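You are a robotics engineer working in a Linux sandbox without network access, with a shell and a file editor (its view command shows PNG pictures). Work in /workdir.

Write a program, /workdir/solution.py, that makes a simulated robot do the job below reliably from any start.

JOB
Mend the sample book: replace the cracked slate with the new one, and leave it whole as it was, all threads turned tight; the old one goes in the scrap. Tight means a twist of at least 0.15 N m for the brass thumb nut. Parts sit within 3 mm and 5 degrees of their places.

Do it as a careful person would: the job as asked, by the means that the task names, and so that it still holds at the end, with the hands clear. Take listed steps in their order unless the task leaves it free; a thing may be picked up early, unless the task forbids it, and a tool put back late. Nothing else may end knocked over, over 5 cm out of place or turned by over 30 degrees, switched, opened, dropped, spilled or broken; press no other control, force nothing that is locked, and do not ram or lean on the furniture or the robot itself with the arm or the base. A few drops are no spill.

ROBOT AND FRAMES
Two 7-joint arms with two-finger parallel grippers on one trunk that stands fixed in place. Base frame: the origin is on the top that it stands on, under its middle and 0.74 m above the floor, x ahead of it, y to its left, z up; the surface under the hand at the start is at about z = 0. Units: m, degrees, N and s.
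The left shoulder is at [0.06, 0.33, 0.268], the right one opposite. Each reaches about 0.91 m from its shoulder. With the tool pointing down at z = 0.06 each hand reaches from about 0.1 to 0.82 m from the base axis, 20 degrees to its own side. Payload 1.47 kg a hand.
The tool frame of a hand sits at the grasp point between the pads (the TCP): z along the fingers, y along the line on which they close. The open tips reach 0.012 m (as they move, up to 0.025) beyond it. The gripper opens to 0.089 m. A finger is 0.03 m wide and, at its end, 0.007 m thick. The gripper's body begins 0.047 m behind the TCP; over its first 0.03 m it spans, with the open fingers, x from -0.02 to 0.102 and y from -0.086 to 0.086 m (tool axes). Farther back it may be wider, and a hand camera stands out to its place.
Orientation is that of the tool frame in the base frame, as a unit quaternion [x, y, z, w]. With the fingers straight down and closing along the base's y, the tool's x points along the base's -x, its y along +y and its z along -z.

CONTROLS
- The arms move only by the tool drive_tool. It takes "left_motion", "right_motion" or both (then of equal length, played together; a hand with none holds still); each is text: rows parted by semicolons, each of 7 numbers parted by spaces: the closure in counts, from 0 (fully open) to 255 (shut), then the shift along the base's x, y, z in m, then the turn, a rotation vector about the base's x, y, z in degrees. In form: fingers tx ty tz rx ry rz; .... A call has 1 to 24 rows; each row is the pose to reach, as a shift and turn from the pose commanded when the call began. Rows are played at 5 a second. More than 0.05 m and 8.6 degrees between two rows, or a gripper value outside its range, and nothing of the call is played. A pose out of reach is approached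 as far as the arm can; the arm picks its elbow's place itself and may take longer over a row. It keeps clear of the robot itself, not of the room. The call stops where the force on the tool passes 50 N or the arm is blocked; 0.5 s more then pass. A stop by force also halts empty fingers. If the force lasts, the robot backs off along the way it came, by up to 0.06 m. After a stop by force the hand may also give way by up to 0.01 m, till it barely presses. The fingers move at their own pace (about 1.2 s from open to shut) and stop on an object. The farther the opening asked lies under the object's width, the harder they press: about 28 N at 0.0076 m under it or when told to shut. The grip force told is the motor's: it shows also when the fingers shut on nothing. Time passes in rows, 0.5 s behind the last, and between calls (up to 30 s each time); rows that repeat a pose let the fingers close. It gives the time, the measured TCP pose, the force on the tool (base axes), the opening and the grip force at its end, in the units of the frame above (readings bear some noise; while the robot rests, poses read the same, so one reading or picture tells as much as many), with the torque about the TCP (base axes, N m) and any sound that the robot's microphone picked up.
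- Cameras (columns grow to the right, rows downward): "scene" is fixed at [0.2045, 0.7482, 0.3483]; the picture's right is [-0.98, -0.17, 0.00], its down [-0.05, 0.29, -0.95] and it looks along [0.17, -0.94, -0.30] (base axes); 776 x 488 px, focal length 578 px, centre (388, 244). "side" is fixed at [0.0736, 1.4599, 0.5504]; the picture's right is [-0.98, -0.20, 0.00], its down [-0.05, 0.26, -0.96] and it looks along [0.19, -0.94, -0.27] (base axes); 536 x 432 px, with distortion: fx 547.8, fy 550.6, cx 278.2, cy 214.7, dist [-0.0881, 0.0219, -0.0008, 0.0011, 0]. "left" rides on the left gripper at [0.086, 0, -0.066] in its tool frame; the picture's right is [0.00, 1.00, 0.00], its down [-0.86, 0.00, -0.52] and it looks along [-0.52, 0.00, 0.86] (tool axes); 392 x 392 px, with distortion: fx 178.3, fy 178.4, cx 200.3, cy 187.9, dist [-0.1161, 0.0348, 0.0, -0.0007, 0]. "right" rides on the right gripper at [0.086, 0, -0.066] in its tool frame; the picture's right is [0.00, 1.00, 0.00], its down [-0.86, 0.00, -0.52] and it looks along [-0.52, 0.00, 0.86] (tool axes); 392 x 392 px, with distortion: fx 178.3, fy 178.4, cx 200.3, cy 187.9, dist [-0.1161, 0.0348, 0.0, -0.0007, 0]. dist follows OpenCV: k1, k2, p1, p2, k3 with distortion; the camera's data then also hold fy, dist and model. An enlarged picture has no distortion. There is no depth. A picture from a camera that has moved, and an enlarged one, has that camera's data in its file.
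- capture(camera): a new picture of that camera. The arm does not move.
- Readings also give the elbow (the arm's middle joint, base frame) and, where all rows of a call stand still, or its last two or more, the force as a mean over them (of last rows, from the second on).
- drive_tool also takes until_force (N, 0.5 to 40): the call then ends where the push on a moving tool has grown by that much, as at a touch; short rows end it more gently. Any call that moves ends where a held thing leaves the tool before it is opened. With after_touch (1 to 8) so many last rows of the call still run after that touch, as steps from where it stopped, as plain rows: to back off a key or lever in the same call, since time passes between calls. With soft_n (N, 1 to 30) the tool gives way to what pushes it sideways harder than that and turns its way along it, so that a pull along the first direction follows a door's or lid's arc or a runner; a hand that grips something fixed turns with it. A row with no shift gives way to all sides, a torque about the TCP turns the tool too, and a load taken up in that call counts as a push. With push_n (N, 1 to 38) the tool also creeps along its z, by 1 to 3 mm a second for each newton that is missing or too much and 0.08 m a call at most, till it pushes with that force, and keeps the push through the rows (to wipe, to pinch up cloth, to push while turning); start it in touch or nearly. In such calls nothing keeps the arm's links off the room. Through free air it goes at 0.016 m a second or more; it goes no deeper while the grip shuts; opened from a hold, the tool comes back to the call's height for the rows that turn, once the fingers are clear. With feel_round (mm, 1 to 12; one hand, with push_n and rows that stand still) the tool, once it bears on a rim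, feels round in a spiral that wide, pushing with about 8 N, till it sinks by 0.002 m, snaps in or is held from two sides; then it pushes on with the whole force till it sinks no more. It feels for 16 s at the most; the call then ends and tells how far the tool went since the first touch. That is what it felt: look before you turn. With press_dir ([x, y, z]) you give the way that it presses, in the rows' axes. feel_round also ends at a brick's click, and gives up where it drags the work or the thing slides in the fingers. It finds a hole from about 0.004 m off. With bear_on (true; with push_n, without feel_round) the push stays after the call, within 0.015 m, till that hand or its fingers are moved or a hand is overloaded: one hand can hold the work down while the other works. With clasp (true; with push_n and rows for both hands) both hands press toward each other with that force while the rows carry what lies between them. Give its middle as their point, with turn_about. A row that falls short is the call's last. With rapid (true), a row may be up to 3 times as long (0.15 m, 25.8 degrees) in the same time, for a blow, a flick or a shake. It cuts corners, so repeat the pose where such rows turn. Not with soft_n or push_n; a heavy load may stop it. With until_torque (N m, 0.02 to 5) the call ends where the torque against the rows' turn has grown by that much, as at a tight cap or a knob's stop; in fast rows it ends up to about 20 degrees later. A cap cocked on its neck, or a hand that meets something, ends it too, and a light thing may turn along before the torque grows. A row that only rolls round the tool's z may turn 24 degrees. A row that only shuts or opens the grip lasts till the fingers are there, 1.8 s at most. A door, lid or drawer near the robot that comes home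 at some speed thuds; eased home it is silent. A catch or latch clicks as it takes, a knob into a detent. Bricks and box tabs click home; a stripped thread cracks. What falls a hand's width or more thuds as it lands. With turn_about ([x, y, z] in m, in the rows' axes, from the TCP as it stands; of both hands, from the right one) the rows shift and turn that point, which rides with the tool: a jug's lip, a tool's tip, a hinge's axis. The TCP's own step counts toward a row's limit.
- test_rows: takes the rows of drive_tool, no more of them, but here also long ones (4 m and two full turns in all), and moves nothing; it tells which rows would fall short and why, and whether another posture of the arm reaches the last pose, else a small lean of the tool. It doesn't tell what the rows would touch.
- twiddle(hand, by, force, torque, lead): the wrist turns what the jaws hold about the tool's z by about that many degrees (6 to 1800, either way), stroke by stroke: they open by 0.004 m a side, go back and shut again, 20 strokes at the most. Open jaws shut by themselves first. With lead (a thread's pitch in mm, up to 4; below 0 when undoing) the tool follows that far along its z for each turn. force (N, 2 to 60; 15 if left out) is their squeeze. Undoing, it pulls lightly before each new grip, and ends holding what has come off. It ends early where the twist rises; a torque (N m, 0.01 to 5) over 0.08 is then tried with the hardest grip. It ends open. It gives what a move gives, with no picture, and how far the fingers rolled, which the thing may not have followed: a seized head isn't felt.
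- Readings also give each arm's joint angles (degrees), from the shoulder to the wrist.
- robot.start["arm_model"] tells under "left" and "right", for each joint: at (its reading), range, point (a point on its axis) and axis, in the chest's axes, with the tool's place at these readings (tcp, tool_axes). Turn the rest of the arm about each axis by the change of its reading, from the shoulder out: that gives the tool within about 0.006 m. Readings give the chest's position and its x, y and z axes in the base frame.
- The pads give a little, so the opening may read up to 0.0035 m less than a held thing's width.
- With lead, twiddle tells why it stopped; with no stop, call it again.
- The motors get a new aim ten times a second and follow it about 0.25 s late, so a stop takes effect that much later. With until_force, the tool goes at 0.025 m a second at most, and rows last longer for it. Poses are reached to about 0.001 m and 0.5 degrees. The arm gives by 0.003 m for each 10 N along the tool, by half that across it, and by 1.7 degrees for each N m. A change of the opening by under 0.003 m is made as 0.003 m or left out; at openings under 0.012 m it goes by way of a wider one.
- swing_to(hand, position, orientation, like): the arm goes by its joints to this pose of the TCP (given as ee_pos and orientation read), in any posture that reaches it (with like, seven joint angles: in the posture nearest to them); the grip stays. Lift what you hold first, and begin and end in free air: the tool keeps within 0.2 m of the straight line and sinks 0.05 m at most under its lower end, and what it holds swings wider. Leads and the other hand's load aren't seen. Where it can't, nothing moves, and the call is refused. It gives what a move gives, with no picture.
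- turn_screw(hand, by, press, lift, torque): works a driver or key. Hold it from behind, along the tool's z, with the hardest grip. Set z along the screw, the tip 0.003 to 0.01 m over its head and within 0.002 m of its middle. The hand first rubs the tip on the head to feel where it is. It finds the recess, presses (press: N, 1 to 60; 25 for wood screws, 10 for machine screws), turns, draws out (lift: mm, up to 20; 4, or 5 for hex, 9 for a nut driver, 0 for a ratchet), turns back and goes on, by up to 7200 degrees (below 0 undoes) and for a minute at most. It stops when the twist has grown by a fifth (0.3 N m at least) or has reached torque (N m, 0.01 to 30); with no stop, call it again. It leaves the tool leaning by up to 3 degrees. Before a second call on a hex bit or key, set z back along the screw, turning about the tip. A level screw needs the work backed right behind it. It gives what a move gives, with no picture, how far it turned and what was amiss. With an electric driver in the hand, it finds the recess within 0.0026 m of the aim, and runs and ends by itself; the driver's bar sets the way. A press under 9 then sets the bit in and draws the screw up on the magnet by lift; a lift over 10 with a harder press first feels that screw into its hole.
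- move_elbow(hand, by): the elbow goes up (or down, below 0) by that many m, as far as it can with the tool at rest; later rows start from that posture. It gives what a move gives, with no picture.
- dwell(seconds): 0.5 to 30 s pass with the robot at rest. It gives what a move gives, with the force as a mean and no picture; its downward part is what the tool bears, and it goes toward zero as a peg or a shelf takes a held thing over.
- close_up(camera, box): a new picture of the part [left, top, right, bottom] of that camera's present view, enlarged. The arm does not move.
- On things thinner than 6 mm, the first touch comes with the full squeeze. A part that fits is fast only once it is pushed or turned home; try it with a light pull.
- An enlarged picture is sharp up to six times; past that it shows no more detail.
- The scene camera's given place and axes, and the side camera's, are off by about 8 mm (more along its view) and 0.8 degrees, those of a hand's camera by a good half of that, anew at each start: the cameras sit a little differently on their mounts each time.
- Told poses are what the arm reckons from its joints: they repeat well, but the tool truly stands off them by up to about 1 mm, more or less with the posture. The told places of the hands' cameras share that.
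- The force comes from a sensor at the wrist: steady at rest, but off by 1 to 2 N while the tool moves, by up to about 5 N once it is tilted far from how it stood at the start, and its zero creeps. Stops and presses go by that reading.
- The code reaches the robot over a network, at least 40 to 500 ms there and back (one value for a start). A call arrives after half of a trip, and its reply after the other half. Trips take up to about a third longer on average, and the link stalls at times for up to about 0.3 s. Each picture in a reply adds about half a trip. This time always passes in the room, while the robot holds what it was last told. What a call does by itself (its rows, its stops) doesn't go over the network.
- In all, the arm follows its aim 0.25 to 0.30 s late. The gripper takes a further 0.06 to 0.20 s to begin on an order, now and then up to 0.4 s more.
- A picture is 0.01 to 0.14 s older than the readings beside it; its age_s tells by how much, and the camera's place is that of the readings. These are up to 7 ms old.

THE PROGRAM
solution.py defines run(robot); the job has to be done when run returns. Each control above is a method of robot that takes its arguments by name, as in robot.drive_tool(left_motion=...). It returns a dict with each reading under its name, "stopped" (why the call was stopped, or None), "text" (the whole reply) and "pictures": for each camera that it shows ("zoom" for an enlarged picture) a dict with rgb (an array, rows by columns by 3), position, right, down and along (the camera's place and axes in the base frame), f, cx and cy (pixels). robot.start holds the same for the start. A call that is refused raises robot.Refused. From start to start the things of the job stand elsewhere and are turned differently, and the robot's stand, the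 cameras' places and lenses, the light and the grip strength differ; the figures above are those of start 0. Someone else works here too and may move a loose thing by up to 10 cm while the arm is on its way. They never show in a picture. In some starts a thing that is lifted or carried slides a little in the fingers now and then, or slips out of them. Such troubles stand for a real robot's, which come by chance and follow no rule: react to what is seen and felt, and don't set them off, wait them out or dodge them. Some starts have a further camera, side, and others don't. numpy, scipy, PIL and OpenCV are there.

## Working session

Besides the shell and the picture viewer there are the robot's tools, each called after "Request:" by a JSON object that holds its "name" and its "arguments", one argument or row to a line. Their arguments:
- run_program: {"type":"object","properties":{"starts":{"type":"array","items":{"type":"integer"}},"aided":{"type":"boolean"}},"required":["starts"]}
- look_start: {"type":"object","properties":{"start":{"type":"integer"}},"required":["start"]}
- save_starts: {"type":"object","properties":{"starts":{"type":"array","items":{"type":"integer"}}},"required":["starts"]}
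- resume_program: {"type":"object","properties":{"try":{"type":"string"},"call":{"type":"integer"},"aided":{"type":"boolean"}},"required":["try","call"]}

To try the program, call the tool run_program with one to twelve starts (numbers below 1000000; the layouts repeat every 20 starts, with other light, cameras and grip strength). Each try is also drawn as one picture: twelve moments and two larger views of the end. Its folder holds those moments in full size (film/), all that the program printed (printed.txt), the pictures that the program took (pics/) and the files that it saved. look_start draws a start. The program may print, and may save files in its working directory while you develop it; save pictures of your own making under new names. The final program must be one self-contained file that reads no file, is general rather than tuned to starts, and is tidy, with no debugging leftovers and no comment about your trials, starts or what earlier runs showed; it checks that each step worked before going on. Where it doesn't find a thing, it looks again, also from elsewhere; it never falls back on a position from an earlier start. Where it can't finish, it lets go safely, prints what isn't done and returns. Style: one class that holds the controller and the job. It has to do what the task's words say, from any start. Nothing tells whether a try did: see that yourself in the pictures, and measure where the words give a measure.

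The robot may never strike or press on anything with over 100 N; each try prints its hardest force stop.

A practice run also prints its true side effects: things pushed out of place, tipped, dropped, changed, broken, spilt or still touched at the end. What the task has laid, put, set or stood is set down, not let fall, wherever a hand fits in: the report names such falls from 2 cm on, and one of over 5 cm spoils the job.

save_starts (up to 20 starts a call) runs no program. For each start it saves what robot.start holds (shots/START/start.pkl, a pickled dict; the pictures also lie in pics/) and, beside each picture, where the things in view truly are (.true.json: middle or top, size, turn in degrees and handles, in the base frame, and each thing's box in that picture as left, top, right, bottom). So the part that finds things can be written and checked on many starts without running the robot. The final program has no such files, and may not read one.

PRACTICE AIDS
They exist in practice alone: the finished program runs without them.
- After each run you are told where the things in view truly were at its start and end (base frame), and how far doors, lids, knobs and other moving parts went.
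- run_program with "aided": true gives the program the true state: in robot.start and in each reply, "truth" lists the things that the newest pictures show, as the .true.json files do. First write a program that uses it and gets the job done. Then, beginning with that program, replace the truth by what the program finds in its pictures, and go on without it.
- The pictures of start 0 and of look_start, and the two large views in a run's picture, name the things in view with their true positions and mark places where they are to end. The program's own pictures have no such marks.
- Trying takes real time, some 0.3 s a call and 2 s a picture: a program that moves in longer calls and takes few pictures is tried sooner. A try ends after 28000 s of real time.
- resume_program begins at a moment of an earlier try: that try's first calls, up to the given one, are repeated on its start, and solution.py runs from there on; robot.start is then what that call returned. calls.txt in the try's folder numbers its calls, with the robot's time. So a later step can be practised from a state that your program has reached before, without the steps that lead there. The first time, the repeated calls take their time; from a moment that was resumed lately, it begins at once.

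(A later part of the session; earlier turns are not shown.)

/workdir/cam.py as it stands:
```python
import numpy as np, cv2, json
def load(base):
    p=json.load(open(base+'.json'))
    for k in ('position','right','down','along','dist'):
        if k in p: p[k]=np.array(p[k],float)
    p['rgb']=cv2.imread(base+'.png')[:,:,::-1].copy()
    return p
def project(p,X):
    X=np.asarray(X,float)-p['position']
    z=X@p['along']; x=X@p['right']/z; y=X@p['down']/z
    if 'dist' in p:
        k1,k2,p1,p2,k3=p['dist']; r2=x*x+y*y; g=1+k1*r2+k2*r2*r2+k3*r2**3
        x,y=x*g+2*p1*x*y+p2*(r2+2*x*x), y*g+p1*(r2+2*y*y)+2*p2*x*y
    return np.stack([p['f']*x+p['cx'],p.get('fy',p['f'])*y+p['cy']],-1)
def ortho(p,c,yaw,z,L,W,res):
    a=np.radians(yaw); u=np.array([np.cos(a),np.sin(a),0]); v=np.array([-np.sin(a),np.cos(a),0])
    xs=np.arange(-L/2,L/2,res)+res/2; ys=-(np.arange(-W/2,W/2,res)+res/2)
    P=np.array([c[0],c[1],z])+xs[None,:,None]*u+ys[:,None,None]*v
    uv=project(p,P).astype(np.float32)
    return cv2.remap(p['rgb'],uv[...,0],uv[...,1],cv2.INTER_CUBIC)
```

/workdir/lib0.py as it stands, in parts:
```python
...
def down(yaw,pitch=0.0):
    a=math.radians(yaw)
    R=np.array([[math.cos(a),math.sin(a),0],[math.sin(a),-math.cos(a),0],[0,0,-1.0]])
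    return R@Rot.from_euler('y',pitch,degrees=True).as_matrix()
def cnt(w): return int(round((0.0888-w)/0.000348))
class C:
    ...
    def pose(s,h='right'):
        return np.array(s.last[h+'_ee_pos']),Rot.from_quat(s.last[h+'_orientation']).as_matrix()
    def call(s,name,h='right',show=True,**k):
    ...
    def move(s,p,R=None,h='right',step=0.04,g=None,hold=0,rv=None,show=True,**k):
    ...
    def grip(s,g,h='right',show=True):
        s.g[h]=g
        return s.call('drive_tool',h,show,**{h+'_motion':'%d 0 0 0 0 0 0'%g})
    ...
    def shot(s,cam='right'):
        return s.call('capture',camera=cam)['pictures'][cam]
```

View /workdir/v/a.png

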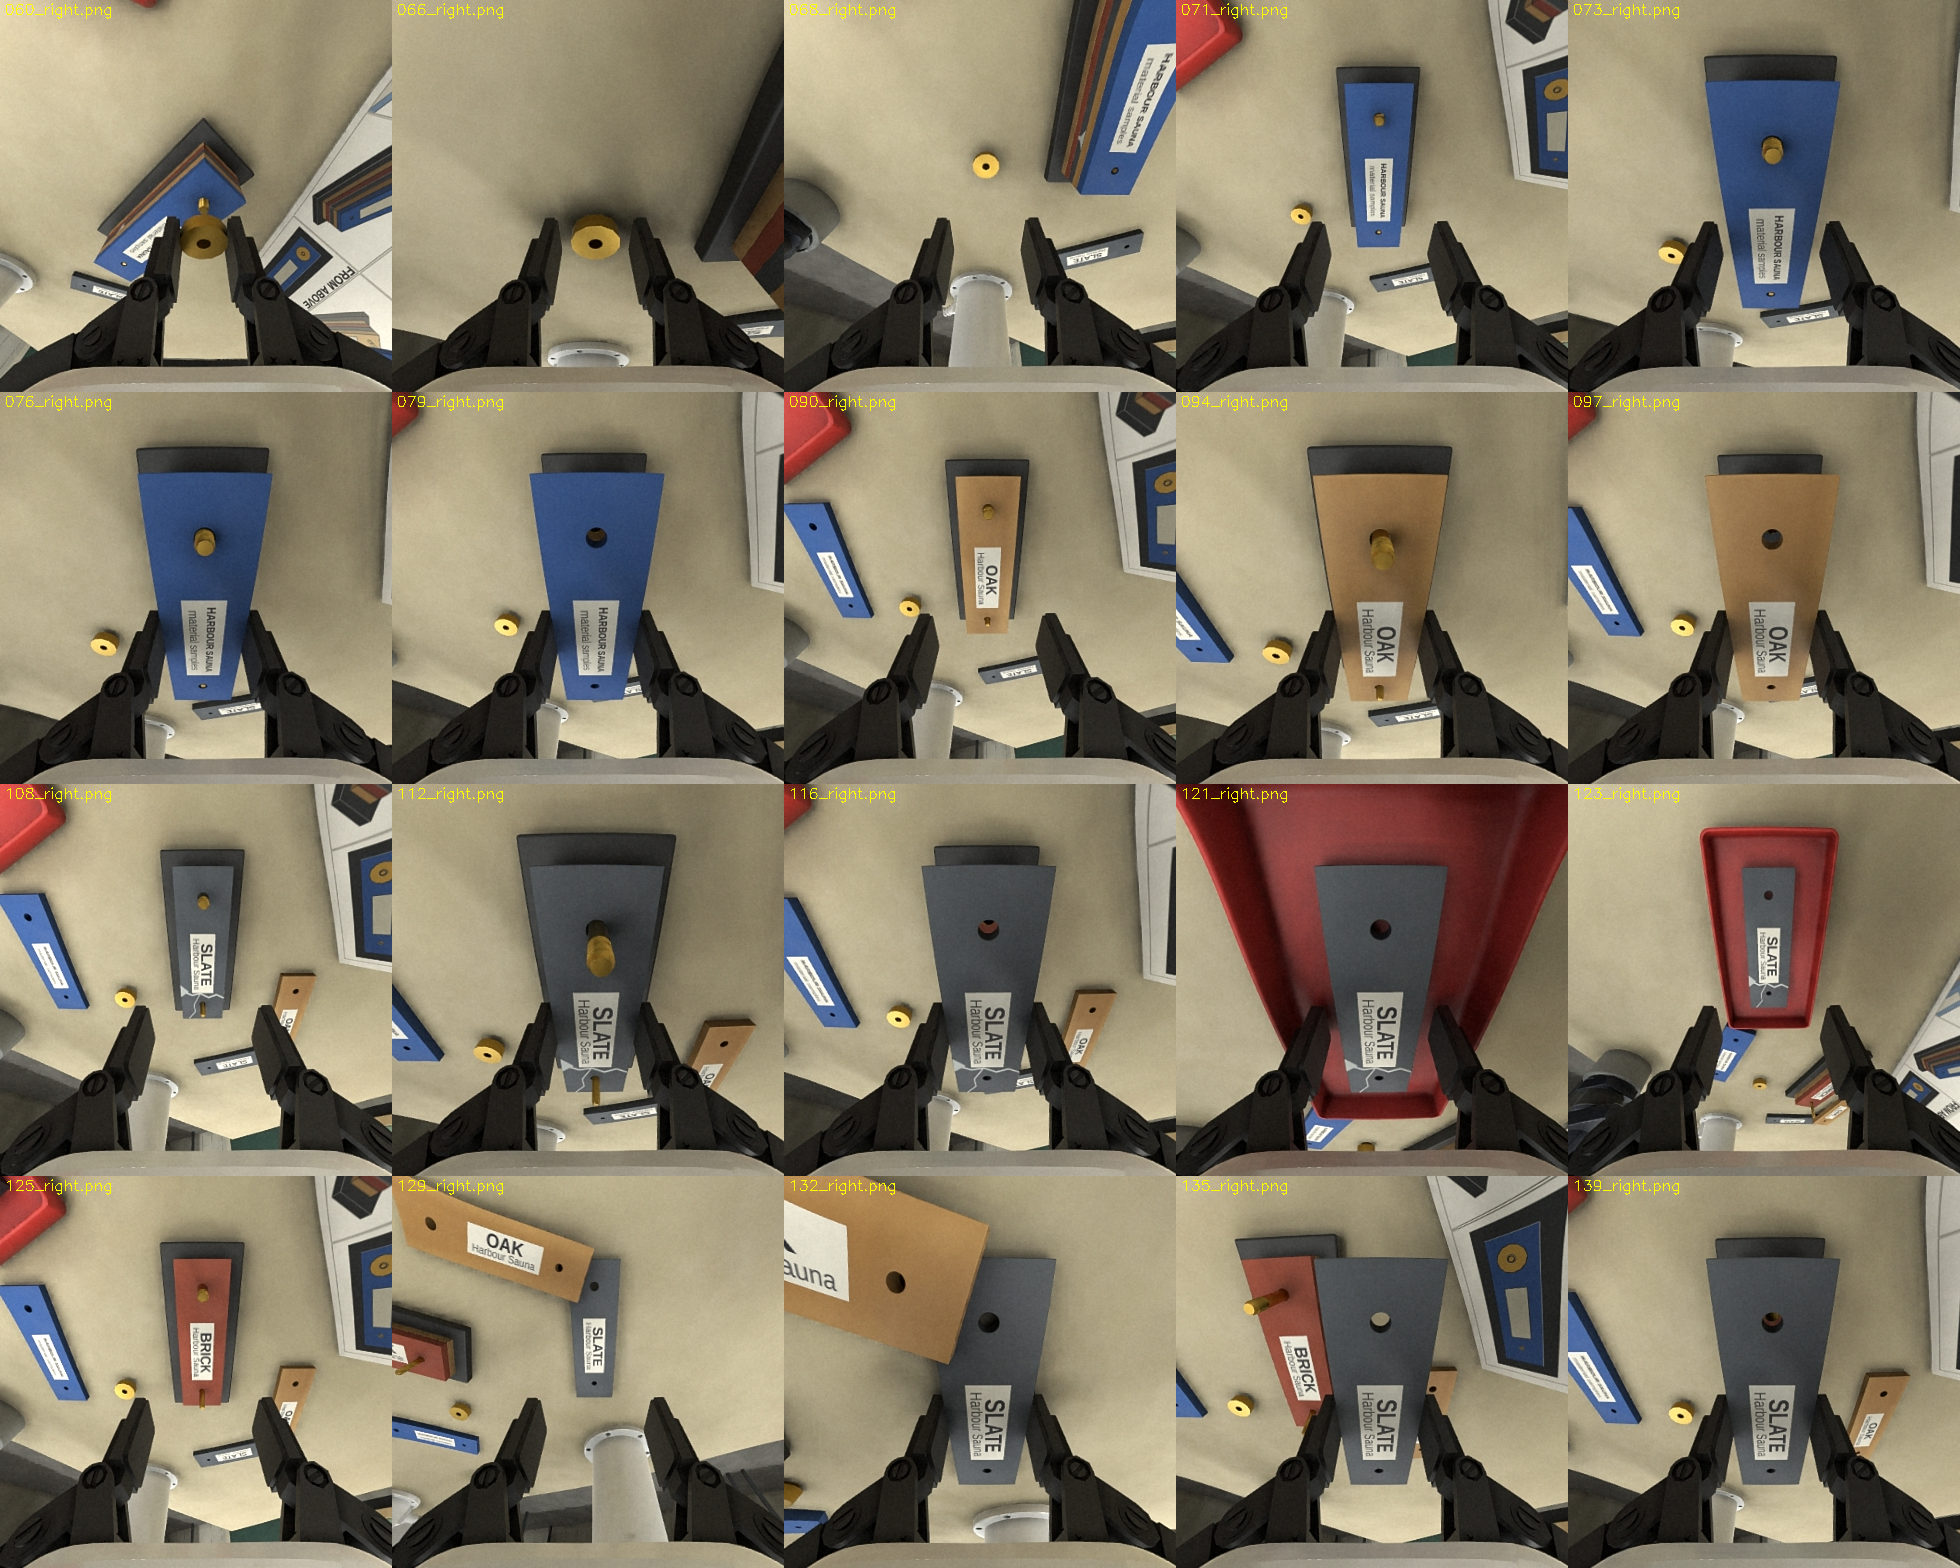

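```bash
cd /workdir; tail -1 runs/010_start0/calls.txt
cat lib0.py > solution.py; cat >> solution.py <<'E'
def run(robot):
    c=C(robot); c.g['right']=255
    c.call('dwell',seconds=0.5)
    B=np.array([0.387,-0.1437]); u=down(48)[:2,0]; v=down(48)[:2,1]
    for dx,dy,dyaw in [(0,0,0),(0,1,0),(0,2,0),(0,-2,0),(1.5,0,0),(-1.5,0,0),(2.5,0,0),(0,3,0),(0,0,1),(0,0,-1.5)]:
        P=B+u*dx/1000+v*dy/1000
        c.move([*P,0.112],down(48+dyaw),show=False)
        c.move([*P,0.105],step=0.003,show=False)
        r=c.move([*P,0.055],step=0.003,until_force=8,show=False)
        p=c.pose()[0]
        print((dx,dy,dyaw),'z',p[2],'off',(p[:2]-B)@u*1000,(p[:2]-B)@v*1000,r['right_wrist_force'],r['right_moment'],c.T['new slate']['centre'],c.T['new slate']['tilt'],c.T['sample book back']['centre'])
        c.move([*p[:2],0.112],step=0.004,until_force=10,show=False)
E
```

```text
119 417.4 s capture
```

Request:
{"name": "resume_program", "arguments": {
  "try": "010_start0",
  "call": 119,
  "aided": true
}}

```text
start 0: the program ran to its end; ended at 487 s after 41 calls; force stops 0; side effects: book slate is still touched; picture: runs/011_start0/film.png
truly, at the start (base frame, m): sample book back middle [0.387, -0.143, 0.039], turned -132.0 degrees; cork sample middle [0.387, -0.143, 0.021], turned -132.0 degrees; brick sample middle [0.387, -0.143, 0.031], turned -132.0 degrees; new slate middle [0.276, -0.373, 0.005], turned 157.0 degrees; oak sample middle [0.387, -0.143, 0.051], turned -132.0 degrees; sample book cover middle [0.387, -0.143, 0.061], turned -132.0 degrees; brass thumb nut middle [0.427, -0.099, 0.073], turned -132.0 degrees; cracked slate middle [0.387, -0.143, 0.041], turned -132.0 degrees; scrap top [0.359, 0.162, 0.004], turned -107.0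 degrees; scrap tray middle [0.359, 0.162, 0.013], turned -107.0 degrees; sample book leaflet middle [0.656, -0.11, 0.133], turned -104.0 degrees
truly, at the end (base frame, m): sample book back middle [0.386, -0.145, 0.039], turned -132.0 degrees; cork sample middle [0.386, -0.145, 0.021], turned -132.0 degrees; brick sample middle [0.386, -0.145, 0.031], turned -132.0 degrees; new slate middle [0.386, -0.144, 0.092], turned -133.0 degrees; oak sample middle [0.414, -0.317, 0.005], turned -131.0 degrees; sample book cover middle [0.22, -0.02, 0.005], turned -132.0 degrees; brass thumb nut middle [0.25, -0.129, 0.007], turned 8.0 degrees; cracked slate middle [0.359, 0.162, 0.009], turned -107.0 degrees; scrap top [0.359, 0.162, 0.004], turned -107.0 degrees; sample book leaflet middle [0.656, -0.11, 0.133], turned -104.0 degrees; scrap tray middle [0.359, 0.162, 0.013], turned -107.0 degrees
dwell 418.9 [0.3873, -0.1436, 0.1053] yaw 47.80 tilt 0.05 -0.10 F [0.0, -0.4, -2.3] M [0.03, 0.01, 0.04] w 0.0501 27.0 q [11, -6, 19, 146, 4, 40, -21] 
(0, 0, 0) z 0.0609 off 0.13382612127175691 0.1486289650954625 [-0.3, -0.4, -1.3] [0.05, -0.04, 0.03] [0.387, -0.144, 0.041] 0 [0.387, -0.144, 0.039]
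(0, 1, 0) z 0.1013 off 0.31976245935570324 0.6540274991059355 [-0.6, -0.6, -1.8] [0.07, -0.05, 0.04] [0.388, -0.144, 0.082] 0 [0.387, -0.144, 0.039]
(0, 2, 0) z 0.1013 off 0.14182807004202072 2.6981261643125847 [-0.5, -0.3, -2.3] [0.02, -0.08, 0.03] [0.389, -0.145, 0.082] 1 [0.387, -0.144, 0.039]
(0, -2, 0) z 0.1005 off -0.3052598789612299 -2.2818449566735715 [-0.2, -0.3, -2.5] [0.02, -0.04, 0.03] [0.385, -0.142, 0.081] 2 [0.387, -0.144, 0.039]
(1.5, 0, 0) z 0.0988 off 1.5757072407554054 -0.3422669885205001 [-0.3, -0.5, -1.5] [0.04, -0.02, 0.02] [0.388, -0.142, 0.079] 3 [0.387, -0.144, 0.039]
(-1.5, 0, 0) z 0.0604 off -0.4384854733745759 0.2602508206316982 [0.4, 0.9, -1.5] [0.05, -0.06, 0.05] [0.387, -0.145, 0.041] 0 [0.387, -0.144, 0.039]
(2.5, 0, 0) z 0.1003 off 1.3379609492885018 0.14092727975443314 [-0.3, -0.5, -1.8] [0.05, -0.04, 0.04] [0.388, -0.143, 0.081] 2 [0.386, -0.145, 0.039]
(0, 3, 0) z 0.1 off -0.12582417250153022 2.400868234121619 [-0.2, -0.4, -2.3] [0.05, -0.02, 0.04] [0.389, -0.145, 0.081] 2 [0.386, -0.145, 0.039]
(0, 0, 1) z 0.0991 off -0.1039201701951465 0.6318232333703956 [-0.2, -0.6, -1.8] [0.08, -0.02, 0.03] [0.388, -0.144, 0.08] 3 [0.386, -0.145, 0.039]
(0, 0, -1.5) z 0.0993 off 0.7283419816536687 -0.38667551999162086 [-0.2, -0.1, -2.5] [0.0, -0.03, 0.03] [0.387, -0.143, 0.08] 3 [0.386, -0.145, 0.039]
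```

```bash
cd /workdir; python3 -c "
import cv2,glob
f=sorted(glob.glob('runs/010_start0/pics/*zoom.png'))[-1]; print(f)
i=cv2.imread(f); cv2.imwrite('v/a.png',cv2.resize(i[60:330],None,fx=2,fy=2,interpolation=cv2.INTER_CUBIC))"
cat lib0.py > solution.py; cat >> solution.py <<'E'
def run(robot):
    c=C(robot); c.g['right']=255
    c.call('dwell',seconds=0.5)
    B=np.array([0.387,-0.1437,0.115]); R=down(48)
    def rep(tag,P):
        p,Rm=c.pose(); print(tag,((p-P)*1000).round(1),Rot.from_matrix(Rm@R.T).as_rotvec(degrees=True).round(2))
    c.move(B,R,show=False); rep('a',B)
    for k in range(1,9):
        P=B+[0.0003*k,0,0]; c.move(P,show=False); rep('x+%.1f'%(0.3*k),B)
    rng=np.random.default_rng(0)
    for mode in range(4):
      for k in range(5):
        P=B+[*rng.uniform(-0.001,0.001,2),0]
        c.move(P+[0,0,0.012],show=False)
        if mode==0: c.move(P,step=0.004,show=False)
        if mode==1: c.move(P,step=0.012,show=False)
        if mode==2: c.move(P,step=0.001,show=False)
        if mode==3: c.move(P,step=0.004,hold=5,show=False)
        rep('mode%d'%mode,P)
        if k==4: c.call('dwell',seconds=1,show=False); rep('   later',P)
E
```

```text
runs/010_start0/pics/126_zoom.png
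```

Request:
{"name": "resume_program", "arguments": {
  "try": "010_start0",
  "call": 119
}}

```text
start 0: the program ran to its end; ended at 500 s after 54 calls; force stops 0; side effects: book slate is still touched; picture: runs/012_start0/film.png
truly, at the start (base frame, m): sample book back middle [0.387, -0.143, 0.039], turned -132.0 degrees; cork sample middle [0.387, -0.143, 0.021], turned -132.0 degrees; brick sample middle [0.387, -0.143, 0.031], turned -132.0 degrees; new slate middle [0.276, -0.373, 0.005], turned 157.0 degrees; oak sample middle [0.387, -0.143, 0.051], turned -132.0 degrees; sample book cover middle [0.387, -0.143, 0.061], turned -132.0 degrees; brass thumb nut middle [0.427, -0.099, 0.073], turned -132.0 degrees; cracked slate middle [0.387, -0.143, 0.041], turned -132.0 degrees; scrap top [0.359, 0.162, 0.004], turned -107.0 degrees; scrap tray middle [0.359, 0.162, 0.013], turned -107.0 degrees; sample book leaflet middle [0.656, -0.11, 0.133], turned -104.0 degrees
truly, at the end (base frame, m): sample book back middle [0.387, -0.144, 0.039], turned -132.0 degrees; cork sample middle [0.387, -0.144, 0.021], turned -132.0 degrees; brick sample middle [0.387, -0.144, 0.031], turned -132.0 degrees; new slate middle [0.388, -0.144, 0.095], turned -132.0 degrees; oak sample middle [0.414, -0.317, 0.005], turned -131.0 degrees; sample book cover middle [0.22, -0.02, 0.005], turned -132.0 degrees; brass thumb nut middle [0.25, -0.129, 0.007], turned 8.0 degrees; cracked slate middle [0.359, 0.162, 0.009], turned -107.0 degrees; scrap top [0.359, 0.162, 0.004], turned -107.0 degrees; sample book leaflet middle [0.656, -0.11, 0.133], turned -104.0 degrees; scrap tray middle [0.359, 0.162, 0.013], turned -107.0 degrees
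dwell 418.9 [0.3873, -0.1435, 0.1055] yaw 47.80 tilt 0.15 -0.06 F [0.0, -0.4, -2.3] M [0.03, 0.01, 0.04] w 0.0501 27.6 q [11, -6, 19, 146, 4, 40, -21] 
a [-0.6 -0.3  0.2] [0.1  0.05 0.31]
x+0.3 [ 0.7  0.  -0.7] [0.1  0.05 0.31]
x+0.6 [ 0.7  0.  -0.5] [0.1  0.05 0.31]
x+0.9 [ 0.7  0.  -0.5] [0.1  0.05 0.31]
x+1.2 [ 1.4  0.  -0.2] [0.1  0.05 0.31]
x+1.5 [ 1.3  0.1 -0.2] [0.1  0.05 0.31]
x+1.8 [ 1.3  0.1 -0.2] [0.1  0.05 0.31]
x+2.1 [ 1.3  0.1 -0.2] [0.1  0.05 0.31]
x+2.4 [ 2.6  0.1 -0.1] [0.1  0.05 0.31]
mode0 [-0.1  0.1 -0.4] [0.1  0.05 0.31]
mode0 [-0.2 -0.3 -0.1] [0.1  0.05 0.31]
mode0 [-0.2 -0.3 -0.3] [0.1  0.05 0.31]
mode0 [ 0.3 -0.6 -0.4] [0.1  0.05 0.31]
mode0 [-0.2  0.  -0.3] [0.1  0.05 0.31]
   later [-0.2 -0.1 -0.1] [0.1  0.05 0.31]
mode1 [-0.4 -0.2  0.1] [0.1  0.05 0.31]
mode1 [-0.1 -0.7 -0.3] [0.1  0.05 0.31]
mode1 [-0.2  0.2 -0.2] [0.1  0.05 0.31]
mode1 [-0.1 -0.2 -0.3] [0.1  0.05 0.31]
mode1 [-0.2 -0.2 -0.6] [0.1  0.05 0.31]
   later [-0.3 -0.2 -0.4] [0.1  0.05 0.31]
mode2 [ 0.  -0.2 -0.4] [0.1  0.05 0.31]
mode2 [-0.2 -0.2 -0.2] [0.1  0.05 0.31]
mode2 [ 0.3  0.2 -0.3] [0.1  0.05 0.31]
mode2 [-0.2 -0.2 -0.3] [0.1  0.05 0.31]
mode2 [ 0.1 -0.6 -0.6] [0.1  0.05 0.31]
   later [ 0.2 -0.5 -0.3] [0.1  0.05 0.31]
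mode3 [ 0.1 -0.6 -0.5] [0.1  0.05 0.31]
mode3 [ 0.4 -0.1  0.1] [0.1  0.05 0.31]
mode3 [ 0.3 -0.3 -0.2] [0.1  0.05 0.31]
mode3 [ 0.2  0.4 -0.1] [0.1  0.05 0.31]
mode3 [-0.2 -0.  -0.3] [0.1  0.05 0.31]
   later [-0.2 -0.  -0.4] [0.1  0.05 0.31]
```

View /workdir/v/a.png

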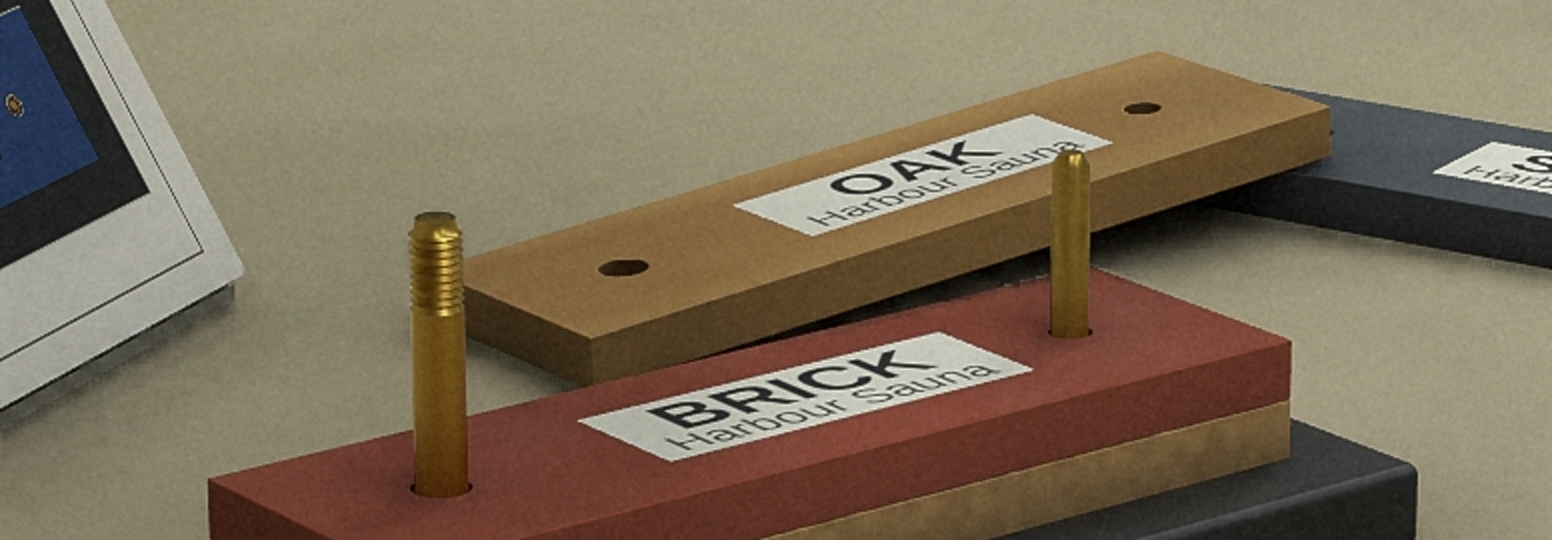

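```bash
cd /workdir; 
cat lib0.py > solution.py; cat >> solution.py <<'E'
def run(robot):
    c=C(robot); c.g['right']=255
    c.call('dwell',seconds=0.5)
    B=np.array([0.387,-0.1437]); u=down(48)[:2,0]; v=down(48)[:2,1]
    F0=np.array(c.last['right_mean force']); M0=np.array(c.last['right_moment'])
    def rep(tag):
        r=c.last; p,R=c.pose(); F=np.array(r.get('right_mean force',r['right_wrist_force']))-F0; M=np.array(r['right_moment'])-M0
        print(tag,'uv %.1f %.1f z %.1f yaw %.2f'%((p[:2]-B)@u*1000,(p[:2]-B)@v*1000,p[2]*1000,math.degrees(math.atan2(R[1,0],R[0,0]))),'F %.1f %.1f %.1f'%(F[:2]@u,F[:2]@v,F[2]),'M %.2f %.2f %.2f'%(M[:2]@u,M[:2]@v,M[2]),c.T['new slate']['tilt'])
    for dx,dy in [(0,1.1),(1.2,0),(0,-2.2)]:
        P=B+u*dx/1000+v*dy/1000
        c.move([*P,0.112],down(46),show=False)
        c.move([*P,0.105],down(48),step=0.01,show=False); rep('start')
        for z in (0.1025,0.1012,0.100,0.0988,0.0976,0.0964):
            c.move([*P,z],hold=3,show=False); rep('z%.1f'%(z*1000))
            if c.last['right_mean force'][2]-F0[2]>2: break
        for k in (-0.5,1,0):
            Q=B+(P-B)*k
            c.move([*Q,z],hold=3,show=False); rep('  slide %.1f'%k)
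        c.move([*B,0.112],step=0.004,until_force=10,show=False)
E
```

```text
(no output)
```

Request:
{"name": "resume_program", "arguments": {
  "try": "010_start0",
  "call": 119,
  "aided": true
}}

```text
start 0: the program ran to its end; ended at 457 s after 26 calls; force stops 0; side effects: book slate is still touched; picture: runs/013_start0/film.png
truly, at the start (base frame, m): sample book back middle [0.387, -0.143, 0.039], turned -132.0 degrees; cork sample middle [0.387, -0.143, 0.021], turned -132.0 degrees; brick sample middle [0.387, -0.143, 0.031], turned -132.0 degrees; new slate middle [0.276, -0.373, 0.005], turned 157.0 degrees; oak sample middle [0.387, -0.143, 0.051], turned -132.0 degrees; sample book cover middle [0.387, -0.143, 0.061], turned -132.0 degrees; brass thumb nut middle [0.427, -0.099, 0.073], turned -132.0 degrees; cracked slate middle [0.387, -0.143, 0.041], turned -132.0 degrees; scrap top [0.359, 0.162, 0.004], turned -107.0 degrees; scrap tray middle [0.359, 0.162, 0.013], turned -107.0 degrees; sample book leaflet middle [0.656, -0.11, 0.133], turned -104.0 degrees
truly, at the end (base frame, m): sample book back middle [0.387, -0.144, 0.039], turned -132.0 degrees; cork sample middle [0.387, -0.144, 0.021], turned -132.0 degrees; brick sample middle [0.387, -0.144, 0.031], turned -132.0 degrees; new slate middle [0.387, -0.144, 0.092], turned -132.0 degrees; oak sample middle [0.414, -0.317, 0.005], turned -131.0 degrees; sample book cover middle [0.22, -0.02, 0.005], turned -132.0 degrees; brass thumb nut middle [0.25, -0.129, 0.007], turned 8.0 degrees; cracked slate middle [0.359, 0.162, 0.009], turned -107.0 degrees; scrap top [0.359, 0.162, 0.004], turned -107.0 degrees; sample book leaflet middle [0.656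, -0.11, 0.133], turned -104.0 degrees; scrap tray middle [0.359, 0.162, 0.013], turned -107.0 degrees
dwell 418.9 [0.3873, -0.1435, 0.1055] yaw 47.80 tilt 0.15 -0.06 F [0.0, -0.4, -2.3] M [0.03, 0.01, 0.04] w 0.0501 27.6 q [11, -6, 19, 146, 4, 40, -21] 
start uv -0.1 1.3 z 104.5 yaw 48.16 F -0.1 0.1 0.0 M -0.00 0.01 0.00 0
z102.5 uv 0.1 1.4 z 102.0 yaw 48.16 F 0.1 -0.5 0.2 M -0.05 -0.01 -0.01 0
z101.2 uv 0.4 1.3 z 101.7 yaw 48.16 F -0.1 -0.8 1.2 M -0.03 0.11 0.02 0
z100.0 uv 0.2 1.1 z 101.1 yaw 48.16 F -1.9 -1.5 4.0 M -0.01 0.23 0.07 0
  slide -0.5 uv -0.1 -0.3 z 99.6 yaw 48.16 F 0.0 -0.4 0.1 M -0.05 0.00 -0.01 0
  slide 1.0 uv 0.0 0.9 z 100.0 yaw 48.16 F 0.1 -0.8 0.2 M -0.03 -0.02 0.02 0
  slide 0.0 uv 0.0 0.9 z 99.9 yaw 48.16 F 0.2 -0.7 0.1 M -0.02 0.01 0.02 0
start uv 1.5 0.0 z 104.6 yaw 48.31 F 0.0 -0.3 -0.2 M -0.05 0.00 -0.02 0
z102.5 uv 1.2 -0.0 z 102.3 yaw 48.16 F -0.1 -0.1 0.4 M -0.01 0.09 -0.01 0
z101.2 uv 1.6 0.3 z 102.4 yaw 48.31 F -0.9 -1.0 3.5 M -0.01 0.28 0.03 0
  slide -0.5 uv -0.8 -0.3 z 100.4 yaw 48.31 F 0.5 -0.1 0.3 M -0.03 -0.02 -0.01 1
  slide 1.0 uv 0.4 -0.2 z 100.9 yaw 48.16 F -1.3 0.3 0.1 M -0.04 -0.03 -0.04 1
  slide 0.0 uv 0.3 0.0 z 101.3 yaw 48.31 F -0.7 -0.1 -0.3 M 0.00 -0.01 -0.02 0
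start uv -0.6 -2.3 z 104.5 yaw 48.31 F -0.2 -0.1 -0.1 M -0.02 0.03 -0.01 0
z102.5 uv 0.4 -1.7 z 102.3 yaw 48.31 F -0.2 0.0 0.2 M -0.02 0.05 -0.01 0
z101.2 uv 0.6 -1.6 z 102.0 yaw 48.26 F -0.8 -0.3 3.7 M -0.03 0.25 0.00 0
  slide -0.5 uv -0.8 1.2 z 100.3 yaw 48.41 F -0.1 -0.6 -0.3 M -0.02 0.03 0.05 0
  slide 1.0 uv 0.1 -1.5 z 102.1 yaw 48.01 F -0.0 2.2 0.8 M -0.06 0.13 -0.16 0
  slide 0.0 uv 0.1 0.2 z 100.7 yaw 48.31 F -0.0 -0.1 0.0 M -0.09 0.04 -0.01 0
```

```bash
cd /workdir; cat > t1.py <<'E'
import pickle,json,numpy as np,cv2
from cam import *
from scipy.spatial.transform import Rotation as Rot
np.set_printoptions(precision=3,suppress=True,linewidth=200)
def lg(c):
    c=np.log(np.maximum(c,1)); return np.array([c[0]-c[1],c[2]-c[1],c[1]])
for s in range(20):
    st=pickle.load(open(f'shots/{s}/start.pkl','rb'))
    p=st['pictures']['right']; R=Rot.from_quat(st['right_orientation']).as_matrix()
    th={}
    for c in ['scene','side','left','right']:
        for t in json.load(open(f'shots/{s}/pics/000_{c}.true.json'))['things']: th[t['name']]=t
    def col(name,loc,z):
        if name not in th: return None
        t=th[name]; a=np.radians(t['yaw']); out=[]
        for x,y in loc:
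            P=np.array([t['centre'][0]+x*np.cos(a)-y*np.sin(a),t['centre'][1]+x*np.sin(a)+y*np.cos(a),z]); u,v=project(p,P)
            if 3<u<388 and 3<v<215: out.append(p['rgb'][int(v),int(u)].astype(float))
        return np.median(out,0) if out else None
    tab=np.median(p['rgb'][20:140,60:330].reshape(-1,3),0)
    o=[]
    for n,loc,z in (('new slate',[(-0.04,0),(-0.04,0.005),(-0.075,0)],0.01),('sample book cover',[(-0.035,0),(0.075,0),(0.06,0.012)],0.066),('scrap tray',[(0,0),(0.05,0),(-0.05,0)],0.004)):
        c=col(n,loc,z); o.append(str((lg(c)-lg(tab)).round(2)) if c is not None else '-')
    print(s,R.T@(p['position']-st['right_ee_pos']),(R.T@p['right']),(R.T@p['along']),p['cx'],p['cy'],p['dist'][0],tab,*o)
E
python3 t1.py
```

```text
0 [ 0.087 -0.    -0.067] [-0.     1.    -0.002] [-0.517  0.002  0.856] 200.3 187.9 -0.1161 [159. 150. 121.] [-0.12  0.2  -0.52] [-0.48  0.68 -0.6 ] -
1 [ 0.087 -0.001 -0.067] [ 0.001  1.    -0.001] [-0.517  0.001  0.856] 200.3 187.9 -0.1161 [141. 126. 101.] [-0.14  0.25 -0.43] [-0.53  0.73 -0.63] [ 0.97  0.16 -0.87]
2 [ 0.086 -0.    -0.067] [ 0.001  1.    -0.001] [-0.516  0.002  0.856] 200.3 187.9 -0.1161 [142. 136. 113.] [-0.12  0.25 -0.53] - -
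3 [ 0.086  0.    -0.067] [-0.001  1.    -0.   ] [-0.518 -0.     0.855] 200.3 187.9 -0.1161 [146. 127.  95.] [-0.13  0.24 -0.49] [-0.41  0.68 -0.51] -
4 [ 0.087 -0.    -0.067] [0.001 1.    0.002] [-0.517 -0.001  0.856] 200.3 187.9 -0.1161 [148. 134. 106.] [-0.13  0.23 -0.75] [-0.39  0.66 -0.75] -
5 [ 0.086 -0.    -0.067] [0.    1.    0.001] [-0.518 -0.001  0.855] 200.3 187.9 -0.1161 [160. 150. 117.] - [-0.39  0.67 -0.59] -
6 [ 0.087  0.    -0.067] [-0.001  1.     0.001] [-0.517 -0.001  0.856] 200.3 187.9 -0.1161 [151. 152. 127.] [-0.1   0.23 -0.54] [-0.44  0.68 -0.67] -
7 [ 0.087 -0.    -0.067] [-0.     1.     0.001] [-0.517 -0.001  0.856] 200.3 187.9 -0.1161 [136. 120.  94.] [-0.13  0.24 -0.58] [-0.45  0.67 -0.46] [ 1.09  0.1  -1.  ]
8 [ 0.087 -0.    -0.067] [-0.     1.     0.002] [-0.517 -0.001  0.856] 200.3 187.9 -0.1161 [149. 130.  99.] - [-0.42  0.67 -0.63] -
9 [ 0.086 -0.    -0.067] [-0.001  1.     0.   ] [-0.516 -0.001  0.856] 200.3 187.9 -0.1161 [168. 148. 111.] [-0.1   0.24 -0.75] - -
10 [ 0.086 -0.    -0.067] [0.    1.    0.002] [-0.516 -0.002  0.857] 200.3 187.9 -0.1161 [146. 128.  95.] [-0.1   0.24 -0.55] [-0.38  0.65 -0.49] -
11 [ 0.086  0.    -0.067] [0.002 1.    0.002] [-0.516 -0.001  0.857] 200.3 187.9 -0.1161 [158. 139. 112.] [-0.13  0.24 -0.69] [-0.41  0.67 -0.54] [ 1.07  0.13 -1.04]
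12 [ 0.086 -0.    -0.067] [-0.001  1.     0.   ] [-0.518 -0.001  0.856] 200.3 187.9 -0.1161 [145. 131. 101.] [-0.13  0.24 -0.73] [-0.45  0.67 -0.56] -
13 [ 0.086  0.    -0.067] [-0.001  1.     0.   ] [-0.517 -0.001  0.856] 200.3 187.9 -0.1161 [166. 150. 111.] [-0.1   0.24 -0.57] [-0.44  0.68 -0.87] -
14 [ 0.087 -0.    -0.067] [-0.001  1.    -0.   ] [-0.517 -0.     0.856] 200.3 187.9 -0.1161 [146. 133. 105.] [-0.1   0.24 -0.51] [-0.4   0.67 -0.53] [ 1.01  0.12 -0.88]
15 [ 0.087 -0.    -0.067] [-0.001  1.     0.   ] [-0.519 -0.001  0.855] 200.3 187.9 -0.1161 [137. 124.  99.] [-0.13  0.26 -0.69] [-0.4   0.67 -0.48] [ 1.06  0.11 -1.01]
16 [ 0.087  0.    -0.067] [-0.  1.  0.] [-0.517 -0.     0.856] 200.3 187.9 -0.1161 [136. 120.  90.] [-0.13  0.27 -0.86] - -
17 [ 0.087  0.    -0.067] [-0.     1.     0.001] [-0.518 -0.001  0.855] 200.3 187.9 -0.1161 [146. 137. 115.] [-0.12  0.24 -0.66] [-0.38  0.63 -0.58] [ 1.05  0.11 -1.01]
18 [ 0.086 -0.001 -0.067] [ 0.001  1.    -0.001] [-0.517  0.001  0.856] 200.3 187.9 -0.1161 [123. 113.  89.] [-0.1   0.26 -0.65] [-0.36  0.6  -0.6 ] -
19 [ 0.086  0.001 -0.067] [-0.  1.  0.] [-0.518 -0.     0.856] 200.3 187.9 -0.1161 [146. 127.  96.] - - -
```

```bash
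cd /workdir; 
cat lib0.py > solution.py; cat >> solution.py <<'E'
def wrap(a): return (a+180)%360-180
def az(p): return math.degrees(math.atan2(p[1]+0.33,p[0]-0.06))
def run(robot):
    c=C(robot); log={}
    for h in ('left','right'):
        p=c.pose(h)[0]; c.move([p[0],p[1],0.38],h=h,show=False)
    c.move([0.28,0.55,0.38],h='left',show=False)
    q=Rot.from_matrix(down(0)).as_quat()
    c.call('swing_to',hand='right',position=[0.42,-0.40,0.44],orientation=[float(x) for x in q],like=[-10,-20,0,110,0,90,-10])
    st={'yaw':0.0}
    def go(p,yaw,show=False,**k):
        yaw=az(p)+wrap(yaw-az(p)); r=c.move(p,rv=[0,0,yaw-st['yaw']],show=show,**k); st['yaw']=yaw
        if any('reach' in k for k in r) : print('SHORT',p,yaw,[v for k,v in r.items() if 'reach' in k])
        return r
    def fix(): c.move(c.cmd['right'][0],down(st['yaw']),show=False)
    fix()
    for y in (-0.40,-0.15,0.1):
        go([0.42,y,0.44],0,hold=1); c.shot()
    n=np.array(c.T['brass thumb nut']['centre']); b=c.T['sample book back']; B=np.array(b['centre']); y0=b['yaw']+180
    go([B[0],B[1],0.25],y0); c.shot()
    for dy,z in ((-100,0.15),(-50,0.15),(40,0.15),(0,0.15)):
        go([n[0],n[1],z],y0+dy,hold=2); c.call('close_up',camera='right',box=[70,40,330,300])
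    go([n[0],n[1],0.115],y0,show=True)
    go([B[0],B[1],0.15],y0,hold=2); c.call('close_up',camera='right',box=[70,40,330,300])
    c.grip(cnt(0.066),show=False)
    go([B[0],B[1],0.065],y0,show=True,step=0.02)
    go([B[0],B[1],0.15],y0)
    t=c.T['new slate']; S=t['centre']; y=t['yaw']+180
    if abs(wrap(y-az(S)))>110: y+=180
    go([S[0],S[1],0.15],y,hold=2); c.shot()
    go([S[0],S[1],0.026],y,show=True,step=0.02); print('r',math.hypot(S[0]-0.06,S[1]+0.33),'elbow',c.last['right_elbow'])
    go([S[0],S[1],0.15],y)
    json.dump(c.T,open('truth.json','w'))
E
```

```text
(no output)
```

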